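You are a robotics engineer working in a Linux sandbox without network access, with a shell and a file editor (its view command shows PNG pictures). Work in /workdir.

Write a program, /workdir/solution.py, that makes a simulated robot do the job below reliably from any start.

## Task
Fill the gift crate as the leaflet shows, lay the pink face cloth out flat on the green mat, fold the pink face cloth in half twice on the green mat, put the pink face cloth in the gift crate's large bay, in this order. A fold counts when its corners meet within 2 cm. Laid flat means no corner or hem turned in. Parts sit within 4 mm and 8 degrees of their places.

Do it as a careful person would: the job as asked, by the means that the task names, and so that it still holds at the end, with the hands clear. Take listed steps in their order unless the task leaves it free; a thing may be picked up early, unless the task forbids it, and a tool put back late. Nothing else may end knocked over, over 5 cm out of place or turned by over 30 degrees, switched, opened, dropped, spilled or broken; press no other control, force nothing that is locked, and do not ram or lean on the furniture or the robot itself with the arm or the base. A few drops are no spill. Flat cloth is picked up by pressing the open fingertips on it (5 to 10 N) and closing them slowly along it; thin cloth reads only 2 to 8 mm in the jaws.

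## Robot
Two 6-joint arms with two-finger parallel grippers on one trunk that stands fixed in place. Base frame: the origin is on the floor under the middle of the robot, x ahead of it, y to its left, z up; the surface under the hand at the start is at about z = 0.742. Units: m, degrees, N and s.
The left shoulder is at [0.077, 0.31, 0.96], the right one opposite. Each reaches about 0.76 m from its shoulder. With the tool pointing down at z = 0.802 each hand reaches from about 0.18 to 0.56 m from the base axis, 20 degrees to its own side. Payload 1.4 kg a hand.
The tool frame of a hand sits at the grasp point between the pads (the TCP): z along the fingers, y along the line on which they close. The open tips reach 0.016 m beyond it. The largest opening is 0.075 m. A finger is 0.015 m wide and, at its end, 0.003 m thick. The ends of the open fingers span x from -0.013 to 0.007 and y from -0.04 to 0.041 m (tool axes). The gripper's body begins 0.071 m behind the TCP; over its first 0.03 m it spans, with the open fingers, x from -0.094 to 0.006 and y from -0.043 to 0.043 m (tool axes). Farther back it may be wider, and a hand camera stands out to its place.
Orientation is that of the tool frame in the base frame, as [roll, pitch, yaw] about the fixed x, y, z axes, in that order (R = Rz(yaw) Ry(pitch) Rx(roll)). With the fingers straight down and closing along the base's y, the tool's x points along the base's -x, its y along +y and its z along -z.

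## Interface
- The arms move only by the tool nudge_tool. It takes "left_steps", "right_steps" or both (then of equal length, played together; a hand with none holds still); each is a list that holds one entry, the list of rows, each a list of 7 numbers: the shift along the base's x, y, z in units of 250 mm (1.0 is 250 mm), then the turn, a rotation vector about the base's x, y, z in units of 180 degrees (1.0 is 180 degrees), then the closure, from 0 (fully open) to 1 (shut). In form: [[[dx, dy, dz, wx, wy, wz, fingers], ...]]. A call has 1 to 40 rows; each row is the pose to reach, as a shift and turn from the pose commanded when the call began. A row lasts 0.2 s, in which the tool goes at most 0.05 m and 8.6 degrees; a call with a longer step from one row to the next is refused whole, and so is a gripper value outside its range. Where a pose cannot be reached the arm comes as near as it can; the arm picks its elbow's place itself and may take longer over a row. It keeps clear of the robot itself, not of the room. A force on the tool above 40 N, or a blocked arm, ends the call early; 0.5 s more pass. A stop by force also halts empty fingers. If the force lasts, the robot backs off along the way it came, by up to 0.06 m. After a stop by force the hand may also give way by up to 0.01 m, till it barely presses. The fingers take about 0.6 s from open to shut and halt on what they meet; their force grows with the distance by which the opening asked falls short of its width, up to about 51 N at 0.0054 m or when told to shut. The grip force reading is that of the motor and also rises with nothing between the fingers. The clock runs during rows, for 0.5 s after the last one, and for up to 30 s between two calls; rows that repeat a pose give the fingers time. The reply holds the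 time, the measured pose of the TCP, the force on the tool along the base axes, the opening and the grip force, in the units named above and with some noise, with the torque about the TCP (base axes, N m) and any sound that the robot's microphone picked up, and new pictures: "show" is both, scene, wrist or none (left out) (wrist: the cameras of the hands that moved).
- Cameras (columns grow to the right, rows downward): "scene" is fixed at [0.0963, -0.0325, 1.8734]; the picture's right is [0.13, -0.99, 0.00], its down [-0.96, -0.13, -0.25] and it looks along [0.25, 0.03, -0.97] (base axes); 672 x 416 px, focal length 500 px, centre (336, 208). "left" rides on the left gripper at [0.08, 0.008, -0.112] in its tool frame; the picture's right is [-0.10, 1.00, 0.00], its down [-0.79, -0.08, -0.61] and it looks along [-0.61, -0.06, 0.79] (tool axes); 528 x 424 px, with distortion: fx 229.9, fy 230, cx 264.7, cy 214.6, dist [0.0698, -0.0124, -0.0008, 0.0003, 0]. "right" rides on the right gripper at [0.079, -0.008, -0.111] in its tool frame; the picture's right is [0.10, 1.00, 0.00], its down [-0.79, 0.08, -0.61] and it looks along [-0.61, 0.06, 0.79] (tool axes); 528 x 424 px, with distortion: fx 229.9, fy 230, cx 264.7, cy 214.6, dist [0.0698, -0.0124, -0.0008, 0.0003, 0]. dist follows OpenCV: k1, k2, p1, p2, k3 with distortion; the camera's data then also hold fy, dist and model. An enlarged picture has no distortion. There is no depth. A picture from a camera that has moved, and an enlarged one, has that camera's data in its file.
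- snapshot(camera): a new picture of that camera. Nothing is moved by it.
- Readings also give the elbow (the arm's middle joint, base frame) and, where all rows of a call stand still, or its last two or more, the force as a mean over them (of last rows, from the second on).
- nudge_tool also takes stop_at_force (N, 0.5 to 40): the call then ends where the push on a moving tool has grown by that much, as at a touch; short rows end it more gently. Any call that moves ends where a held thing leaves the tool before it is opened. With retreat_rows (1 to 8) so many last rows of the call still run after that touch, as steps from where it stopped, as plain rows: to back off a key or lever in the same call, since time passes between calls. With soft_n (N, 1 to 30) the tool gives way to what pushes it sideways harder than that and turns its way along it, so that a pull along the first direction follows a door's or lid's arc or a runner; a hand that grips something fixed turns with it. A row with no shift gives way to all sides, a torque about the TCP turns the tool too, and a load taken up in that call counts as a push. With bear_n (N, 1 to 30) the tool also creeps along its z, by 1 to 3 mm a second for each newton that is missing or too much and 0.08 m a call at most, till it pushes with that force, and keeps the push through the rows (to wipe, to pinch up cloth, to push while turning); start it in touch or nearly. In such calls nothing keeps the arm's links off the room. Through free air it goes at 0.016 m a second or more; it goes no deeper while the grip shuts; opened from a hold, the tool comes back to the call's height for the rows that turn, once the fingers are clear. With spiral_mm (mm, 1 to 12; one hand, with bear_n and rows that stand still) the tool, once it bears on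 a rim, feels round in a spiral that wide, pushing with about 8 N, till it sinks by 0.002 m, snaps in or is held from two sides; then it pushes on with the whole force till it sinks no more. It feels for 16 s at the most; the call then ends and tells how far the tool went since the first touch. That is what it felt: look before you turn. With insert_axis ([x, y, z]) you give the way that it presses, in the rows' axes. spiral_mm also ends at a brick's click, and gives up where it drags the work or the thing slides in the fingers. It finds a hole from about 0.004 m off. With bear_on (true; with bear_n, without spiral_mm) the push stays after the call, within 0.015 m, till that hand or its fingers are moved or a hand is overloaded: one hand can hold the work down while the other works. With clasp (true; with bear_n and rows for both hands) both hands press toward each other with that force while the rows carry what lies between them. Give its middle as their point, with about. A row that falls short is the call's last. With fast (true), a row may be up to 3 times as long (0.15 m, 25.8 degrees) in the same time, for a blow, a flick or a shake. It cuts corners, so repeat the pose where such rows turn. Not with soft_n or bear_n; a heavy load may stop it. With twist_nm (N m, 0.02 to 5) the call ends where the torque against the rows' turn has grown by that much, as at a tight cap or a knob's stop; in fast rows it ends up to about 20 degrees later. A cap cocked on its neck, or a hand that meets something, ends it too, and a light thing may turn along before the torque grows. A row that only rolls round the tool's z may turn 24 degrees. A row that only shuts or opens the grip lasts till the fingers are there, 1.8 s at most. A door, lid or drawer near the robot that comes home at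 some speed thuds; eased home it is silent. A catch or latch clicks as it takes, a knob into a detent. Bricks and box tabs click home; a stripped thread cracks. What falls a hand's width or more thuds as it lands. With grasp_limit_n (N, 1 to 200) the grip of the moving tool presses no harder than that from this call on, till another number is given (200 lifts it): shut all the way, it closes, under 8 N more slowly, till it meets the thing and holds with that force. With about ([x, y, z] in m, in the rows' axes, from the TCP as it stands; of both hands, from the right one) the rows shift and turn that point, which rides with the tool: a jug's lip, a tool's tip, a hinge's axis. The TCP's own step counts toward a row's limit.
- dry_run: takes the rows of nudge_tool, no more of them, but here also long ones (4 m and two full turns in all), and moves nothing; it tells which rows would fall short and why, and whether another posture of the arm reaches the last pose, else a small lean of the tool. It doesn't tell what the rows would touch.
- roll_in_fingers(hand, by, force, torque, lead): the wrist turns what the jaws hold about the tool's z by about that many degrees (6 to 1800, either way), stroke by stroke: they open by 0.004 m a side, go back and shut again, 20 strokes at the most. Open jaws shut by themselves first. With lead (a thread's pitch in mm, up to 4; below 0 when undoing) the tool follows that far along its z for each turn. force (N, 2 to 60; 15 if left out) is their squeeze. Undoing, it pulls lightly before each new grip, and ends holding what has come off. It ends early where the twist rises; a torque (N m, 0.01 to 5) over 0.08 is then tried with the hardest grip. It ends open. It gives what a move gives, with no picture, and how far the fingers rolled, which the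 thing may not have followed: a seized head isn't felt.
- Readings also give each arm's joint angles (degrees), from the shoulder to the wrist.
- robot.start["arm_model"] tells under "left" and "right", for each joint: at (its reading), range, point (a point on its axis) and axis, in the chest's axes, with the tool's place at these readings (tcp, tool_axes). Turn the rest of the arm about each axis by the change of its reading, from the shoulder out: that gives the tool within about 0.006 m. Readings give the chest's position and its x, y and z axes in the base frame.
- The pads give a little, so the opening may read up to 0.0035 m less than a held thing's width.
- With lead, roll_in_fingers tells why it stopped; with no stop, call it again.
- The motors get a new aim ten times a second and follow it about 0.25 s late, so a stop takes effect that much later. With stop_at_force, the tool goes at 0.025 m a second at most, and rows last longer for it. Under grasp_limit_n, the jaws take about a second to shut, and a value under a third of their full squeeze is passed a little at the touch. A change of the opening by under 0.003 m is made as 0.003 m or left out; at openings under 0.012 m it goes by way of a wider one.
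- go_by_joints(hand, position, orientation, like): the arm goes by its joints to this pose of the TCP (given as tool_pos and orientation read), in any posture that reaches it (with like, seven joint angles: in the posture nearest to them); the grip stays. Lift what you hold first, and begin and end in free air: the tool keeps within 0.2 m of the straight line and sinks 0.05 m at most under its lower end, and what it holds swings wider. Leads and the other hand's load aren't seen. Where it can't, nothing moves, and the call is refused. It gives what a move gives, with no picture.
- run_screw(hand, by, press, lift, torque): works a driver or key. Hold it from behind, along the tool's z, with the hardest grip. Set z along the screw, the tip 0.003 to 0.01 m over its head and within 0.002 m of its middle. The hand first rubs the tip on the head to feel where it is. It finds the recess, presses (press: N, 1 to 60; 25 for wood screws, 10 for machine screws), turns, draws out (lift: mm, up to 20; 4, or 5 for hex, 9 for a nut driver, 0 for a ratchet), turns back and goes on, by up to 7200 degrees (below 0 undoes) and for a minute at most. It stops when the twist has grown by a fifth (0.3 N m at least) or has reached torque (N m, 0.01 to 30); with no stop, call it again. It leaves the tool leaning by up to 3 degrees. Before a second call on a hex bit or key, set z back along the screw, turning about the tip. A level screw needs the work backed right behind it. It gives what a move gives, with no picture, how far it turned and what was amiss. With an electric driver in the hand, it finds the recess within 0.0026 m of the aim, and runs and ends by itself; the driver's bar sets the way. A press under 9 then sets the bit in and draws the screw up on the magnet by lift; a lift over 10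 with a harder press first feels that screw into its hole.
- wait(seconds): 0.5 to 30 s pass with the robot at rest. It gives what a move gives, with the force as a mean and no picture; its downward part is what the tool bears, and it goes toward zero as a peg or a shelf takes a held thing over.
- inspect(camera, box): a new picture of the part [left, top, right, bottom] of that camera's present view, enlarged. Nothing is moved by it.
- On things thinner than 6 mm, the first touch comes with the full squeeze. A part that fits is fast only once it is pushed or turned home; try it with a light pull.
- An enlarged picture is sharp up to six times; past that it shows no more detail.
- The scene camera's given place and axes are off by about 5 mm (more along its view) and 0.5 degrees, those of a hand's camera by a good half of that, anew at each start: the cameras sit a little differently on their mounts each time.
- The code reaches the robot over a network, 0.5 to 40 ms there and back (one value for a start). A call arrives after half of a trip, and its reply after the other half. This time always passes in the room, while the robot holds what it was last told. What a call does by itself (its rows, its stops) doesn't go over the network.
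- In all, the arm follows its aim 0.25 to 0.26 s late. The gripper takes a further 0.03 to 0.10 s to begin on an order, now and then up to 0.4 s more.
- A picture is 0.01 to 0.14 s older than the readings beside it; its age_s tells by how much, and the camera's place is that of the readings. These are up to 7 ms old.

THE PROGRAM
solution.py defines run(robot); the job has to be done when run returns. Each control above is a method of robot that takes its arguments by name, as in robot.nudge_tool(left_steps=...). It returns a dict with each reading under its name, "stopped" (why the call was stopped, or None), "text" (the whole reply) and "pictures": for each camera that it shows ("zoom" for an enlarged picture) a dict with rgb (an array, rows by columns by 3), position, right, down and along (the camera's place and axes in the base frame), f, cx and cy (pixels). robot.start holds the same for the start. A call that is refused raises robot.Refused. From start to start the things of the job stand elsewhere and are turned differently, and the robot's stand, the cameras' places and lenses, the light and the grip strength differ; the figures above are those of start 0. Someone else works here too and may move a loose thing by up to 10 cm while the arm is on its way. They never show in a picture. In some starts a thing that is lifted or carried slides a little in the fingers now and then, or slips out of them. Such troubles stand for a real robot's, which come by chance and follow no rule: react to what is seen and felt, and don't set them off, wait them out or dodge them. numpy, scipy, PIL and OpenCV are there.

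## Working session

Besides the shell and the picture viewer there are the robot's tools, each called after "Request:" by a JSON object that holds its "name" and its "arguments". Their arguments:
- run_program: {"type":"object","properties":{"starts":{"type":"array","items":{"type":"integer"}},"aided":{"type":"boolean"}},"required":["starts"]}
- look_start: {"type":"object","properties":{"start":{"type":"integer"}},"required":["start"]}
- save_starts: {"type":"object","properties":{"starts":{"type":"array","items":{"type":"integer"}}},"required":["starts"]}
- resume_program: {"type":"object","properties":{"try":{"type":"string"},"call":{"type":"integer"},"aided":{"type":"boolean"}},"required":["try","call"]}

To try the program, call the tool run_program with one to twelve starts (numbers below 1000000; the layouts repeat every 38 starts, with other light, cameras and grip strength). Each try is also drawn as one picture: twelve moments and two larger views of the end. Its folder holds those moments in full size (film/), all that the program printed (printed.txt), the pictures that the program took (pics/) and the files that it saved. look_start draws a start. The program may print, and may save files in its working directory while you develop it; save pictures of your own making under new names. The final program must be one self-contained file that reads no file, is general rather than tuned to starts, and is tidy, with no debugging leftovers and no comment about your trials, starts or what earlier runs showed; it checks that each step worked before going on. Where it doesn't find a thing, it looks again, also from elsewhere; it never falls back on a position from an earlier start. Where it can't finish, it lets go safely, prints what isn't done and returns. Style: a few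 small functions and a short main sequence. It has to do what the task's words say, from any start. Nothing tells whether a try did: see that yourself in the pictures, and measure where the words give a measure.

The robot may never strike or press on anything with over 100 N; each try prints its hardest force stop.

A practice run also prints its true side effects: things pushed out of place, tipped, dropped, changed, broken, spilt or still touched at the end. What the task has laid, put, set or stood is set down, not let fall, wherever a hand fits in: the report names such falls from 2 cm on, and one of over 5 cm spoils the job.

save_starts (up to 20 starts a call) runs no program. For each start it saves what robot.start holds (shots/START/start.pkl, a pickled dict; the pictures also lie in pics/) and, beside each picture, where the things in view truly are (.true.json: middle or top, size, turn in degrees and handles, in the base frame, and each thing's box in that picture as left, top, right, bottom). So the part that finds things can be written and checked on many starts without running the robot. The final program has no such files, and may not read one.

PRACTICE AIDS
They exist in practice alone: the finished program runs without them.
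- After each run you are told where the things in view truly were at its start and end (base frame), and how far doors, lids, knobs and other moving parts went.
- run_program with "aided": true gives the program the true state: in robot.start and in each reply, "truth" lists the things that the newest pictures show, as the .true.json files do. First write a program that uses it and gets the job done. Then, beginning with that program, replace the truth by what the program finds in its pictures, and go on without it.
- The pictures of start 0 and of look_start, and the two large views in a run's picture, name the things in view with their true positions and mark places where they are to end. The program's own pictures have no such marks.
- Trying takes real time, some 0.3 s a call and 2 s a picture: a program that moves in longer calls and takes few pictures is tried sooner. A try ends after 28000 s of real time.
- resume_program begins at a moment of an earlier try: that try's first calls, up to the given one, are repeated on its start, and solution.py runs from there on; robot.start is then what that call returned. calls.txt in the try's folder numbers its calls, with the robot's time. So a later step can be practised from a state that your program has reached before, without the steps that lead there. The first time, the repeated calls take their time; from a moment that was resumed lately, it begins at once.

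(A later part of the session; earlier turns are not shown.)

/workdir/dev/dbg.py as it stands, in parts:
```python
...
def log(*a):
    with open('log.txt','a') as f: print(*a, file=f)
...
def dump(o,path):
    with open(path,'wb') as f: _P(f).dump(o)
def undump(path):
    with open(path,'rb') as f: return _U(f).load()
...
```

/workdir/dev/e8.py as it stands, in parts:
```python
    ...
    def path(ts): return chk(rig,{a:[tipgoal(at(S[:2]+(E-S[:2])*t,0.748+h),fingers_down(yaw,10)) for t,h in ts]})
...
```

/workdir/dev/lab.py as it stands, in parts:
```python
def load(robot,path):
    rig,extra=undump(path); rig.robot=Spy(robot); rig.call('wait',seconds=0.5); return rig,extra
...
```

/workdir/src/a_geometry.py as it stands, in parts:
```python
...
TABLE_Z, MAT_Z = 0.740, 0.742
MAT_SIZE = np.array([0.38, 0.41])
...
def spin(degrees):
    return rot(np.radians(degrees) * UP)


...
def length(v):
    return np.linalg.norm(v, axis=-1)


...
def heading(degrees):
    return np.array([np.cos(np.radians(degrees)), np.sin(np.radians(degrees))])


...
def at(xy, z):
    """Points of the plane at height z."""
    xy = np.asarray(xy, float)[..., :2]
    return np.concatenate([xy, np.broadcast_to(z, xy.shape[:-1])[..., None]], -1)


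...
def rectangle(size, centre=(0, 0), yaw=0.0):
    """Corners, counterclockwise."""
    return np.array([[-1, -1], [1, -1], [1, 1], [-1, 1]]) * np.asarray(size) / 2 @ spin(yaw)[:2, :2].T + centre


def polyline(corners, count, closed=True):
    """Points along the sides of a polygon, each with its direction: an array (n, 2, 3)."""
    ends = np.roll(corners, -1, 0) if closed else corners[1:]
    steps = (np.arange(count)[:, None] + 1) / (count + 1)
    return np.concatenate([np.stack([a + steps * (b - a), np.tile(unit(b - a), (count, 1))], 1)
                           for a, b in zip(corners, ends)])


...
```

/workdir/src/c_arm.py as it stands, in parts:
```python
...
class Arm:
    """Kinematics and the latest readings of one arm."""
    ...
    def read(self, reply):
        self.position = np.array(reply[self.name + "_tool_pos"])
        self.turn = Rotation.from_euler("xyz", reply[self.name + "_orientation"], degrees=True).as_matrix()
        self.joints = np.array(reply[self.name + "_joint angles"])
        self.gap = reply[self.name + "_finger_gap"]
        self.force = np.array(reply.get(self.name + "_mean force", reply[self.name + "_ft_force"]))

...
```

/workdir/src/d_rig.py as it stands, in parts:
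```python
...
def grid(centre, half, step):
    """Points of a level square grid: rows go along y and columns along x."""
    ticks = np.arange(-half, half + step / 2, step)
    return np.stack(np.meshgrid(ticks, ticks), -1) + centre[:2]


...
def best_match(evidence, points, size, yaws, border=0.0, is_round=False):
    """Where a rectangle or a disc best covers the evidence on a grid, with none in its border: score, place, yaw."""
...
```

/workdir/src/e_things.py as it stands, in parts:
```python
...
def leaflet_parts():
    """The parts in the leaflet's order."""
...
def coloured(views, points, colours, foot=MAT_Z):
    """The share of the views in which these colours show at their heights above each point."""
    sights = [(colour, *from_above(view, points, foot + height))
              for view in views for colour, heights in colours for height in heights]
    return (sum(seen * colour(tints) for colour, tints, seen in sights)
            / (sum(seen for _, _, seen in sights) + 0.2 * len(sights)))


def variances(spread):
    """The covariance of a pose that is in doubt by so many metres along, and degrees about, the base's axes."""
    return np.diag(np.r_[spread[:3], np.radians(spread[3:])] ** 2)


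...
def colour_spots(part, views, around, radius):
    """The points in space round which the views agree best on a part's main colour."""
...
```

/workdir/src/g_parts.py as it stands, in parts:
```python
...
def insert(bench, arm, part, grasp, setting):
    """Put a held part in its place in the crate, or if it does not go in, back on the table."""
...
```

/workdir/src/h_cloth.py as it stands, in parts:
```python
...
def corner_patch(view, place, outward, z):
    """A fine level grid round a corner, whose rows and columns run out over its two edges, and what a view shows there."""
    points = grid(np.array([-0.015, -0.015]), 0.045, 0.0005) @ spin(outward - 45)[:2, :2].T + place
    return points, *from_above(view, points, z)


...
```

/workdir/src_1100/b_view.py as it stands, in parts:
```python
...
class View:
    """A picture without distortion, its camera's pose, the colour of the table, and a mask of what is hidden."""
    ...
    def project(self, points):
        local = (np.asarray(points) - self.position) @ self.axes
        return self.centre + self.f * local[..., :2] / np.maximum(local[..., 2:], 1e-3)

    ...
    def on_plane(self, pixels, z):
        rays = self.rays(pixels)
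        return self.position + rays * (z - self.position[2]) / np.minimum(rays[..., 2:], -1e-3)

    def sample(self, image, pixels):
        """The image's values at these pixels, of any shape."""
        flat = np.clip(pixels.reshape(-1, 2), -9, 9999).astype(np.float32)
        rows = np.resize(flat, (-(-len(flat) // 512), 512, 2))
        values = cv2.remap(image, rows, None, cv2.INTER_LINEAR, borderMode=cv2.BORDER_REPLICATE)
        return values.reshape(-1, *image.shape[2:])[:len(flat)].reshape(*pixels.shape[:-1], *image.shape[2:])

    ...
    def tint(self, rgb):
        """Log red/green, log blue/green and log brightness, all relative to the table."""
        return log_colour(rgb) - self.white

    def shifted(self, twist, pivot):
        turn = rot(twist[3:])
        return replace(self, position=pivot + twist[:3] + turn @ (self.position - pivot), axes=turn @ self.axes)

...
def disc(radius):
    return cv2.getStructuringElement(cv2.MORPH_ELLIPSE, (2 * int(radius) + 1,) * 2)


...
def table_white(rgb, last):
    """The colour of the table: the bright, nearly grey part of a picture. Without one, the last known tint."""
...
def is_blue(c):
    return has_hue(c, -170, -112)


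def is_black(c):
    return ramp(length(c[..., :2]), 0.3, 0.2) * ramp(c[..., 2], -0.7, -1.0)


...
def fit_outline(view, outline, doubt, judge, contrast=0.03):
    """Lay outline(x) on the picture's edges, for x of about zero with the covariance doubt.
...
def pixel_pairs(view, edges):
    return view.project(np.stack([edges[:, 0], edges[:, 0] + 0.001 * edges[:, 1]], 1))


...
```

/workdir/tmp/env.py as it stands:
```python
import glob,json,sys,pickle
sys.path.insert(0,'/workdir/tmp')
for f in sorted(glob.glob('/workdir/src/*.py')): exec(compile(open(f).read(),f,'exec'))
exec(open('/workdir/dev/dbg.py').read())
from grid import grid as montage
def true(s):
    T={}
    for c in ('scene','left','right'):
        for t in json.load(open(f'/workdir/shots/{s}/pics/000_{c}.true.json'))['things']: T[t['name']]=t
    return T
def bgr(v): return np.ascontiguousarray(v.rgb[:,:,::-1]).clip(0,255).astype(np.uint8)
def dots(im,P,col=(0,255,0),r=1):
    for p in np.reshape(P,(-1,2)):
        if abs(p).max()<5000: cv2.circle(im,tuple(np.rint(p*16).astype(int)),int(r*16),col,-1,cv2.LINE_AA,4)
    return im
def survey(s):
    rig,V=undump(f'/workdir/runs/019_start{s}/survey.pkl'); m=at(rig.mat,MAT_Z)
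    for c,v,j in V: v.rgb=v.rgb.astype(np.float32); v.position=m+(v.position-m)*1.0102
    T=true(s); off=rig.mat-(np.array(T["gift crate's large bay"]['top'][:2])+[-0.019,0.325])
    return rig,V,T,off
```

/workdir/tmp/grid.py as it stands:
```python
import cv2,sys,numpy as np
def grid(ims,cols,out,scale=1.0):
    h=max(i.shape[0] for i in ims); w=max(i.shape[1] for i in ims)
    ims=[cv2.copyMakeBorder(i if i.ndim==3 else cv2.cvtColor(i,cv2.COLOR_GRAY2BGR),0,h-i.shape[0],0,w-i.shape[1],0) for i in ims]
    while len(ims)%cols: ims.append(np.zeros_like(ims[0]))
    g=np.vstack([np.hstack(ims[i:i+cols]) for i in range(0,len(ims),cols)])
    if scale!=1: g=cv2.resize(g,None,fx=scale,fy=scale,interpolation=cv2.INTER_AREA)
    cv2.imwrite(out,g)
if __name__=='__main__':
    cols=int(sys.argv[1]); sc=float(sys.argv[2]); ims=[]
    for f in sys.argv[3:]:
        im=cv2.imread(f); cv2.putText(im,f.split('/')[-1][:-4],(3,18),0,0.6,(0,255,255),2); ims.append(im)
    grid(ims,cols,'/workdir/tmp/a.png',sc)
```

```bash
cd /workdir
tmp/S 041 | cut -c1-220; tmp/L 16 'DROP|LOST|FOUND|PLAN|UNS' 30 150
```

```text
== 0
 @282 A0.33 S0; g4.3/3.2 @317 A1.06 FLAT S1; g4.3/3.8 @355 A0.54 s9/7 s11/14 S2 30[1,-14] 21[5,-5] 01[1,266] 32[-3,257]
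 g6.4 @407 A0.26 s9/7 S3 30[0,-5] 21[2,-4] 01[1,3] 32[-1,2] MAX 7
 aside=-0.03 sc30 g11.9 @458 A0.23 s8/8 S4 30[1,-1] 21[-4,1] 01[-8,0] 32[-3,-2] MAX 8

== 11
 @234 A0.35 S0; g4.2/3.4 @268 A1.07 FLAT S1; g4.8/3.8 @307 A0.54 s13/11 s13/18 S2 30[-5,-17] 21[10,-5] 01[5,268] 32[-10,256]
 g7.1 @359 A0.26 s10/9 S3 30[-7,-3] 21[6,-6] 01[5,2] 32[-8,5] MAX 9
 aside=-0.03 sc30 g11.3 @410 A0.23 s8/9 S4 30[-4,2] 21[0,-5] 01[-3,-8] 32[-7,-1] MAX 9

== 14
 @254 A0.35 S0; g3.9/0.0 @286 A0.40 S0; g4.2/3.4 @321 A1.07 FLAT S1; g3.9/3.6 @358 A0.54 s8/5 s8/13 S2 30[1,-13] 21[4,-3] 01[12,267] 32[9,257]
 g9.0 @411 A0.26 s16/14 S3 30[-3,-11] 21[2,-3] 01[8,10] 32[3,2] MAX 14
 aside=-0.03 sc30 g10.6 @462 A0.24 s12/24 S4 30[3,-11] 21[0,-16] 01[4,-12] 32[7,-7] MAX 24

== 16

== 18
 @369 A0.31 S0; g3.9/3.9 @403 A1.05 FLAT S1; g4.2/3.9 @442 A0.53 s7/6 s13/16 S2 30[2,-16] 21[3,-5] 01[-8,266] 32[-9,255]
 g8.4 @493 A0.26 s21/18 S-1 30[-8,-15] 21[1,-5] 01[10,11] 32[1,1] MAX 18
 g8.4 @529 A0.26 S-1; g8.7 @554 A0.26 S-1; g7.8 @579 A0.26 S-1; g6.9~~ @608 A0.53 S0; g3.3/3.9 @642 A0.58 S0; g3.3/3.9 @675 A1.02 S0; g3.9/4.5 @709 A1.04 S0; g3.9/3.9 @742 A1.06 FLAT S1; g3.6/3.9 !robot !robot !robot @78
 g8.7 @832 A0.27 s14/14 S3 30[13,4] 21[-1,1] 01[-10,4] 32[4,7] MAX 14

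== 2
 @292 A0.32 S0; g4.7/2.9 @327 A0.49 @342 A0.50 S0; g4.0/4.5 @378 A1.04 S0; g4.7/4.1 @411 A1.06 FLAT S1; g3.2/4.0 @448 A0.54 s12/11 s9/11 S2 30[6,-256] 21[-8,-265] 01[-3,-11] 32[11,-2]
 g8.6 @500 A0.26 s10/11 S3 30[4,-1] 21[-8,-6] 01[-1,-8] 32[11,-3] MAX 11
 aside=-0.03 sc30 g9.5 @545 A0.26 s13/16 S3 30[5,-2] 21[-6,4] 01[0,-6] 32[11,-12] MAX 16
 aside=-0.02 sc30 g10.3 @596 A0.25 s9/17 S4 30[3,0] 21[-8,4] 01[1,-8] 32[12,-12] MAX 17

== 20
 @273 A0.34 S0; g4.4/3.7 @306 A1.07 FLAT S1; g4.4/3.4 @344 A0.54 s13/11 s14/24 S2 30[-17,-17] 21[7,-9] 01[15,266] 32[-9,258]
 g6.5 @397 A0.26 s16/21 S3 30[-18,1] 21[4,-9] 01[3,0] 32[-19,10] MAX 21
 aside=-0.02 sc30 g11.2 @444 A0.24 s13/21 S4 30[-14,2] 21[0,-8] 01[-6,-8] 32[-20,2] MAX 21

== 4
 @254 A0.33 S0; g4.3/3.0 @289 A1.07 FLAT S1; g4.5/3.7 @327 A0.54 s5/3 s10/13 S2 30[3,-13] 21[3,0] 01[9,266] 32[9,253]
 g8.8 @379 A0.27 s14/12 S3 30[3,-12] 21[-2,0] 01[0,7] 32[5,-5] MAX 12
 aside=-0.03 sc30 g11.2 @430 A0.20 S-1; g9.7 @454 A0.19 S-1; g7.3 @479 A0.17 S-1; g9.0 @502 A0.17 S-1; g10.5 @525 A0.16 S-1; g7.5~~ @556 A0.31 S0; g6.3/7.7 @592 A0.37 S0; g7.0/6.7 @626 A0.43 S0; g7.3 @651 A0.39 S-1; g7.0
== 5
 @369 A0.33 S0; g4.3/4.6 @402 A1.07 FLAT S1; g4.6/4.0 @441 A0.54 s9/7 s10/14 S2 30[0,-14] 21[6,-4] 01[6,267] 32[0,257]
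 g9.2 @493 A0.26 s11/9 S3 30[-3,-9] 21[3,-4] 01[1,3] 32[-5,-2] MAX 9
 aside=-0.02 sc30 g10.9 @540 A0.24 s16/15 S4 30[4,-12] 21[-8,-1] 01[-12,9] 32[0,-2] MAX 15

== 6
 @460 A0.33 S0; g4.2/4.9 @495 A1.06 FLAT S1; g4.2/3.4 @533 A0.53 s6/4 s12/15 S2 30[1,-15] 21[2,-3] 01[7,266] 32[6,254]
 g6.8 @584 A0.27 s10/13 S3 30[4,-9] 21[-1,-3] 01[6,1] 32[11,-5] MAX 13
 aside=-0.03 sc30 g11.4 @639 A0.25 s10/18 S4 30[8,-10] 21[2,-8] 01[5,-3] 32[11,-5] MAX 18

== 7
 @270 A0.34 S0; g6.0/4.3 @306 A0.97 S0; g4.4/3.6 @340 A1.06 FLAT S1; g4.1/3.6 @377 A0.54 s7/6 s11/14 S2 30[-5,-13] 21[5,-3] 01[12,266] 32[2,256]
 g6.1 @428 A0.26 s22/17 S-1 30[-7,-9] 21[1,-3] 01[8,13] 32[0,7] MAX 17
 g6.6 @465 A0.27 S-1; g5.8 @490 A0.27 S-1; g6.6 @515 A0.27 S-1; g6.6~~ @544 A0.42 S0; g4.6/4.3 @578 A0.55 S0; g6.0/8.7 @611 A0.56 S0; g3.9~~ @640 A0.38 S0; g4.4/4.3 @675 A0.97 S0; g4.9/2.4 @709 A0.34 @724 A0.35 S0; g4.9/
== 9
 @244 A0.33 S0; g4.6/3.4 @278 A1.06 FLAT S1; g3.8/4.9 @317 A0.54 s12/10 s12/17 S2 30[-2,-17] 21[8,-6] 01[-10,267] 32[-20,256]
 g7.7 @369 A0.27 s13/10 S3 30[-9,-2] 21[6,-7] 01[9,3] 32[-6,8] MAX 10

 30    51 PLAN soap dish 13.8 left yaw 4 lean -10 roll 0 gap 75 to [325,0,742] yaw -105 tip 0
 34    68 LOST fit 1.0/0.78
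 65   102 FOUND soap dish spot [208,343,766] at [221,349,753] tilt 0 to -45 | true [221,349,751] tilt 0
 65   102 PLAN soap dish 14.2 left yaw -2 lean -10 roll 0 gap 75 to [325,0,742] yaw -120 tip 0
 82   138 PLAN soap dish 14.3 right yaw 60 lean -0 roll 0 gap 75 to [260,-194,757] yaw 90 tip 0.0
173   228 PLAN round soap 13.4 left yaw 0 lean 20 roll 0 gap 75 to [325,0,742] yaw -45 tip 0
192   258 PLAN round soap 8.7 right yaw 45 lean -0 roll 0 gap 75 to [261,-192,781] yaw 90 tip 0.0
202   276 LOST fit 1.0/1.00
234   322 FOUND round soap spot [343,3,766] at [346,6,754] tilt 1 to -44 | true [346,6,754] tilt 0
234   322 PLAN round soap 8.5 right yaw 134 lean -0 roll 0 gap 75 to [261,-192,781] yaw 90 tip 0.0
264   368 PLAN bath oil vial 16.9 left yaw -105 lean -0 roll 0 gap 48 to [325,0,742] yaw -45 tip 0
280   399 PLAN bath oil vial 15.1 right yaw 46 lean -0 roll 0 gap 48 to [260,-257,758] yaw -90 tip 0.0
```

```bash
cd /workdir; for s in 4 14; do ls runs/041_start$s | grep -E "^s[0-9]+_" | head -12 | tr '\n' ' '; echo; done; python3 tmp/grid.py 4 0.7 $(for s in 4 14 0; do ls runs/041_start$s/s*_hang.png | head -1; ls runs/041_start$s/s*_bay.png | head -1;  n=$(ls runs/041_start$s/s*_bay.png | head -1 | grep -oE "s[0-9]+_" | tr -dc 0-9); printf "runs/041_start$s/s%02d_open.png\n" $((10#$n+1)); ls runs/041_start$s/c*.png | sed -n $([ $s = 14 ] && echo 6 || echo 5)p; done)
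```

```text
s01_open.png s02_fold1.png s03_open.png s04_fold2.png s05_open.png s06_hang.png s07_bay.png s08_open.png s09_open.png s10_open.png s11_open.png s12_open.png 
s01_open.png s02_open.png s03_fold1.png s04_open.png s05_fold2.png s06_open.png s07_hang.png s08_bay.png s09_open.png 
```

View /workdir/tmp/a.png

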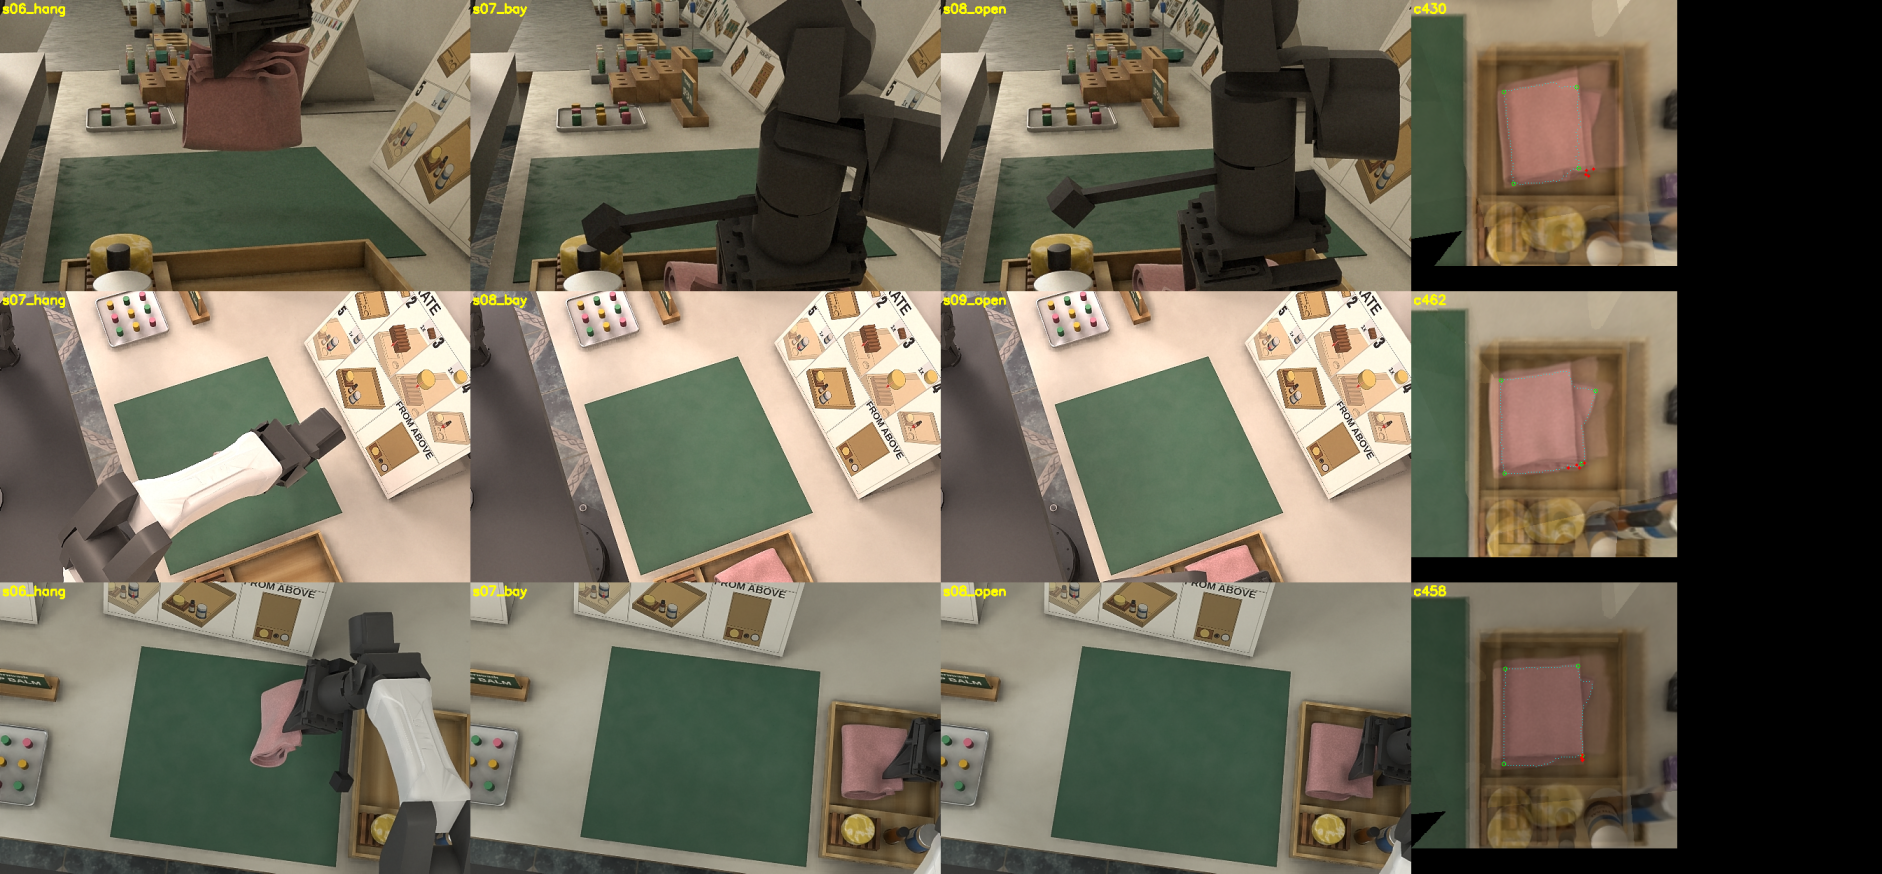

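```bash
cd /workdir && cat > tmp/k5.py <<'E'
import sys; sys.path.insert(0,'tmp')
from env import *
ims=[]
for f in [f for g in sys.argv[3:] for f in sorted(glob.glob(g))]:
    place,outward,layers,offm,V,m=undump(f)
    if layers!=4 or (offm>0)!=(sys.argv[1]=='bay'): continue
    for v in V: v.rgb=v.rgb.astype(np.float32)
    low = MAT_Z + (0.003 if offm < 0 else 0.006); high=low+0.0065*layers; R=spin(outward-45)[:2,:2]
    row=[]; c=m[:,:2].mean(0)
    for v in V:
        P,t,_=corner_patch(v,c+0.007*heading(outward),outward,low+0.012); im=np.ascontiguousarray((v.sample(v.rgb,v.project(at(P,low+0.012)))[:,:,::-1]*1.3).clip(0,255).astype(np.uint8))
        im=cv2.resize(im,None,fx=1.6,fy=1.6); px=lambda p:((p-P[0,0])@R)/0.0005*1.6
        for q,col in zip(m,((0,0,255),(0,255,255),(0,255,0),(255,0,0))): dots(im,px(v.on_plane(v.project(q),low+0.012)[:2]),col,2.5)
        row.append(im)
    im=np.hstack(row); cv2.putText(im,f'{f[5:-4]} {length(m[:,None,:2]-m[:,:2]).max()*1000:.0f}',(3,14),0,0.5,(0,255,255)); ims.append(im)
n=int(sys.argv[2]); ims+=[ims[0]*0]*(-len(ims)%n)
cv2.imwrite('tmp/a.png',np.vstack([np.hstack(ims[i:i+n]) for i in range(0,len(ims),n)]))
E
python3 tmp/k5.py bay 3 'runs/041_start*/k*.pkl' 'runs/039_start[125]/k*.pkl'
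```

```text
(no output)
```

View /workdir/tmp/a.png

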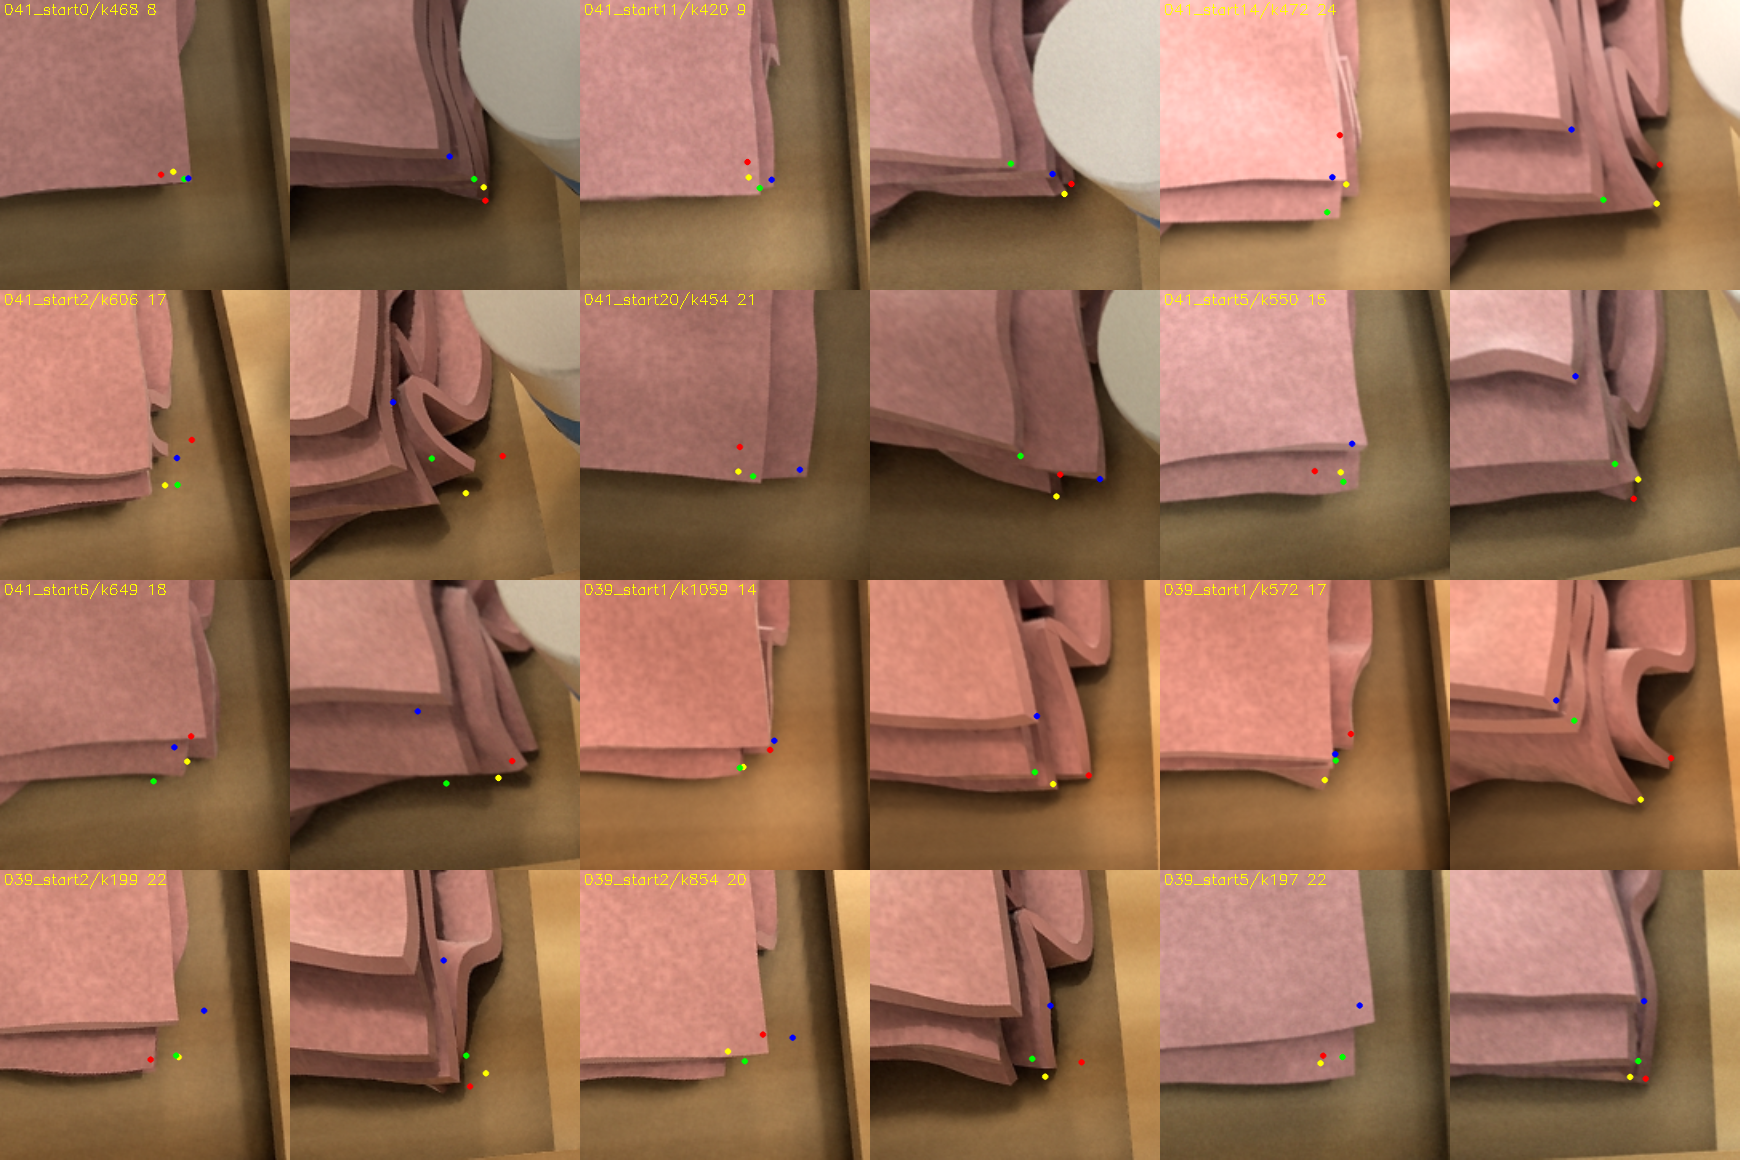

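```bash
cd /workdir; cat dev/lab.py dev/x7.py
```

```text
def load(robot,path):
    rig,extra=undump(path); rig.robot=Spy(robot); rig.call('wait',seconds=0.5); return rig,extra
def obs(rig,tag,centre=None,arm=None,half=0.1):
    t=rig.robot.T.get('pink face cloth')
    if centre is None: centre=np.array(t['centre'][:2])+true_off(rig)
    P=block((2*half,2*half),MAT_Z,0.82,centre[:2]); rig.nobs=getattr(rig,'nobs',0)+1
    v=rig.picture('scene',rig.box('scene',P)); cv2.imwrite(f'o{rig.nobs:02d}_{tag}.png',v.rgb[:,:,::-1].astype(np.uint8))
    if arm:
        v=rig.picture(arm.name,rig.frames[arm.name]); cv2.imwrite(f'w{rig.nobs:02d}_{tag}.png',v.rgb[:,:,::-1].astype(np.uint8))
    t=rig.robot.T.get('pink face cloth'); c=np.array(t['own_corners']); d=length(c[:,None,:2]-c[None,:,:2])
    log(f" {tag:8s} c1{mi(c[1]-[0,0,MAT_Z])} 2{mi(c[2]-c[1])} 3{mi(c[3]-c[1])} 0{mi(c[0]-c[1])} top {t['top_z']} MAX {d.max()*1000:.0f}")
    return c+np.r_[true_off(rig),0]
class Still:
    def __init__(s,cloth): s.outline=cloth.outline
    def has_moved(s,*a): return False
def show(run,scale=0.4,cols=6):
    pass
def obs1(rig,tag,centre,half=0.11,top=0.84):
    P=block((2*half,1.2*half),MAT_Z,top,centre[:2]); rig.nobs=getattr(rig,'nobs',0)+1
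    v=rig.picture('scene',rig.box('scene',P)); cv2.imwrite(f'o{rig.nobs:02d}_{tag}.png',v.rgb[:,:,::-1].astype(np.uint8))
    t=rig.robot.T.get('pink face cloth'); c=np.array(t['own_corners'])+np.r_[true_off(rig),-MAT_Z]
    log(f" {tag:6s} c0{mi(c[0])} c1{mi(c[1])} 30{mi(c[3]-c[0])} 21{mi(c[2]-c[1])} L-c3{mi(tips_of(rig,rig.left)-MAT_Z*UP-c[3])} R-c2{mi(tips_of(rig,rig.right)-MAT_Z*UP-c[2])}")
    return c
@guarded
def run(robot):
    rig,(bench,cloth)=load(robot,'/workdir/runs/037_start9/fold1.pkl'); rig.nobs=0
    c=obs1(rig,'start',cloth.middle,0.17)
    for opening,ins,yaw in ((0.02,(0.02,0.024),0),(0.03,(0.02,0.028),0),(0.04,(0.02,0.032),0),(0.03,(0.028,0.02),75),(0.025,(0.012,0.022),0)):
        log('OPEN',opening,ins,yaw)
        P={arm:Pinch(best_goal(bench,arm,at(c[i,:2]+[ins[0],-arm.side*ins[1]],MAT_Z+0.008),-yaw*arm.side,15,30)[1]) for arm,i in zip(rig.arms,(3,2))}
        if not pinch(rig,Still(cloth),P,opening,2):
            log('miss'); c=obs1(rig,'miss',cloth.middle,0.17); continue
        rig.through({a:[(a.position+[0.02,0,0.05],a.turn,0)] for a in rig.arms},0.1); brief(rig,' up')
        obs1(rig,'up',cloth.middle,0.17)
        rig.through({a:[(a.position-[0.025,0,0.04],a.turn,0)] for a in rig.arms},0.1)
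        release(rig,rig.arms,opening+0.01)
        c=obs1(rig,'after',cloth.middle,0.17)
```

```bash
cd /workdir && python3 - <<'E'
exec(open('/workdir/tmp/env.py').read())
st=pickle.load(open('shots/0/start.pkl','rb')); a=Arm('right',st); print(a.limits)
for f in ('runs/041_start9','runs/041_start18'):
    print(open(f+'/calls.txt').read().split('\n')[-8:]); print(open(f+'/log.txt').read()[-300:])
E
ls runs/041_start9/pics | tail -5; ls runs/041_start16/pics | head -40 | tr '\n' ' '
```

```text
[[-148.  173.]
 [ -88.  118.]
 [   0.    0.]
 [   2.  175.]
 [ -88.   88.]
 [   2.  178.]
 [-118.  118.]]
['374 617.5 s inspect', '375 621.1 s nudge_tool', '376 622.1 s wait', '377 622.1 s inspect', '378 623.2 s wait', '379 623.3 s inspect', '380 627.4 s nudge_tool', '']
m open 0.27 0.773 30[-9,-2] 21[6,-7] 01[9,3] 32[-6,8] c1[268,-69] MAX 10
369   610 CLOTH 0.266  [128,127,131,129] [181,184] mid [-54,-27] | open 0.27 top 0.773 30[-9,-2] 21[6,-7] 01[9,3] 32[-6,8] c1[268,-69] MAX 10
379 STACK 4 -130 spread 13 true 10 bot [1,0] top [-1,1]
STATE st379 call 379
STAGE 3

['837 1453.3 s inspect', '838 1456.8 s nudge_tool', '839 1457.8 s wait', '840 1457.8 s inspect', '841 1459.0 s wait', '842 1459.0 s inspect', '843 1463.1 s nudge_tool', '']
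lm open 0.26 0.786 30[13,4] 21[-1,1] 01[-10,4] 32[4,7] c1[275,-67] MAX 14
832  1446 CLOTH 0.267  [125,127,132,132] [180,185] mid [-52,-73] | open 0.26 top 0.786 30[13,4] 21[-1,1] 01[-10,4] 32[4,7] c1[275,-67] MAX 14
842 STACK 4 -131 spread 14 true 14 bot [0,0] top [0,1]
STATE st842 call 842
STAGE 3

420_zoom.png
423_zoom.json
423_zoom.png
425_zoom.json
425_zoom.png
000_left.json 000_left.png 000_right.json 000_right.png 000_scene.json 000_scene.png 001_zoom.json 001_zoom.png 003_zoom.json 003_zoom.png 005_zoom.json 005_zoom.png 006_zoom.json 006_zoom.png 012_zoom.json 012_zoom.png 016_zoom.json 016_zoom.png 019_zoom.json 019_zoom.png 023_zoom.json 023_zoom.png 028_zoom.json 028_zoom.png 032_zoom.json 032_zoom.png 036_zoom.json 036_zoom.png 037_zoom.json 037_zoom.png 042_zoom.json 042_zoom.png 047_zoom.json 047_zoom.png 049_zoom.json 049_zoom.png 052_zoom.json 052_zoom.png 055_zoom.json 055_zoom.png 
```

```bash
cd /workdir && d=runs/041_start16; grep -n inspect $d/calls.txt | awk '$1+0>300' | head -12 | tr '\n' ';'; python3 tmp/grid.py 4 0.75 $(ls $d/pics/*zoom.png | sed -n 5,12p)
```

```text
302:302 430.7 s inspect;305:305 433.4 s inspect;308:308 435.4 s inspect;312:312 439.4 s inspect;316:316 447.3 s inspect;319:319 454.5 s inspect;322:322 457.8 s inspect;325:325 463.9 s inspect;329:329 475.2 s inspect;332:332 480.3 s inspect;335:335 485.2 s inspect;336:336 485.3 s inspect;
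```

View /workdir/tmp/a.png

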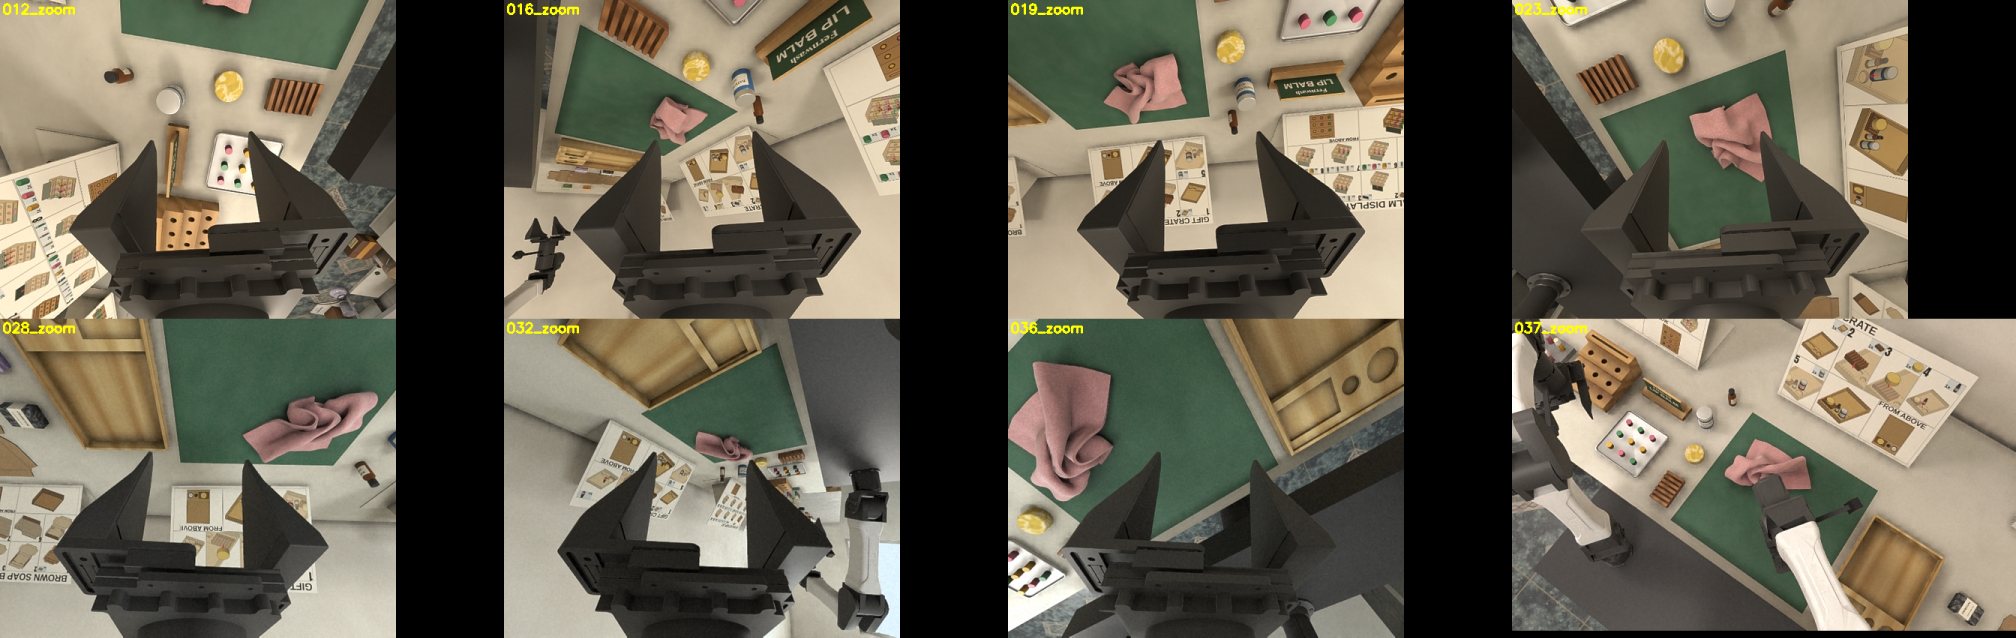

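```bash
cd /workdir && cat > tmp/t11.py <<'E'
exec(open('/workdir/tmp/env.py').read())
from PIL import Image
d='runs/041_start16/pics/'; V=[]; mat=np.array([0.383,0.075]); white={}
edges=polyline(at(rectangle(MAT_SIZE,mat),MAT_Z),70)
for f in sorted(glob.glob(d+'*zoom.json'))[4:12]:
    j=json.load(open(f)); j=j.get('camera',j) if isinstance(j.get('camera'),dict) else j
    rgb=np.float32(Image.open(f[:-4]+'png').convert('RGB'))
    v=View(rgb,np.array(j['position']),np.stack([j['right'],j['down'],j['along']],1),j['f'],np.array([j['cx'],j['cy']]),table_white(rgb,None),np.zeros(rgb.shape[:2],np.uint8))
    if v.position[2]<1.4: v.hidden[:]=cv2.dilate(np.uint8(is_black(v.tint(rgb))>0.5),disc(1)); v.hidden[:170]=0
    p=v.position-[0,0,0.1]; fit=fit_outline(v,lambda x:pixel_pairs(v.shifted(x,p),edges),variances([.008]*3+[3]*3),mat_edge); V.append(v.shifted(fit.x,p))
dump(V,'tmp/s16.pkl')
jar=leaflet_parts()[3]; T=np.array([0.471,0.368])
pts=grid(T,0.06,0.004)
for v in V: print(np.round([coloured([v],pts,[(is_blue,(h,))]).sum() for h in (.005,.02,.04)],1),end=' ')
e=coloured(V,pts,jar.colours); print(best_match(e,pts,jar.size[:2],[0],0.016,True)); print(colour_spots(jar,V,mat,0.7))
ims=[]
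for v in V:
    c=np.int32(v.project(at(T,0.77))); im=np.pad(bgr(v),((99,99),(99,99),(0,0)))[c[1]+59:c[1]+139,c[0]+59:c[0]+139]; b=np.pad(np.uint8(is_blue(v.tint(v.rgb))*255),99)[c[1]+59:c[1]+139,c[0]+59:c[0]+139]
    if im.shape[:2]==(80,80): ims.append(cv2.resize(np.vstack([im,np.dstack([b]*3)]),None,fx=2.5,fy=2.5))
cv2.imwrite('tmp/a.png',np.hstack(ims))
E
python3 tmp/t11.py
```

```text
[2.8 2.  2.8] [80.4 71.7 62.5] [38.7 36.7 33.2] [2.5 5.1 4.4] [18.2 16.  11. ] [18.6 41.1 33.3] [0. 0. 0.] [5.9 6.1 6.4] (np.float32(0.080146894), array([0.475, 0.372]), 0)
[]
```

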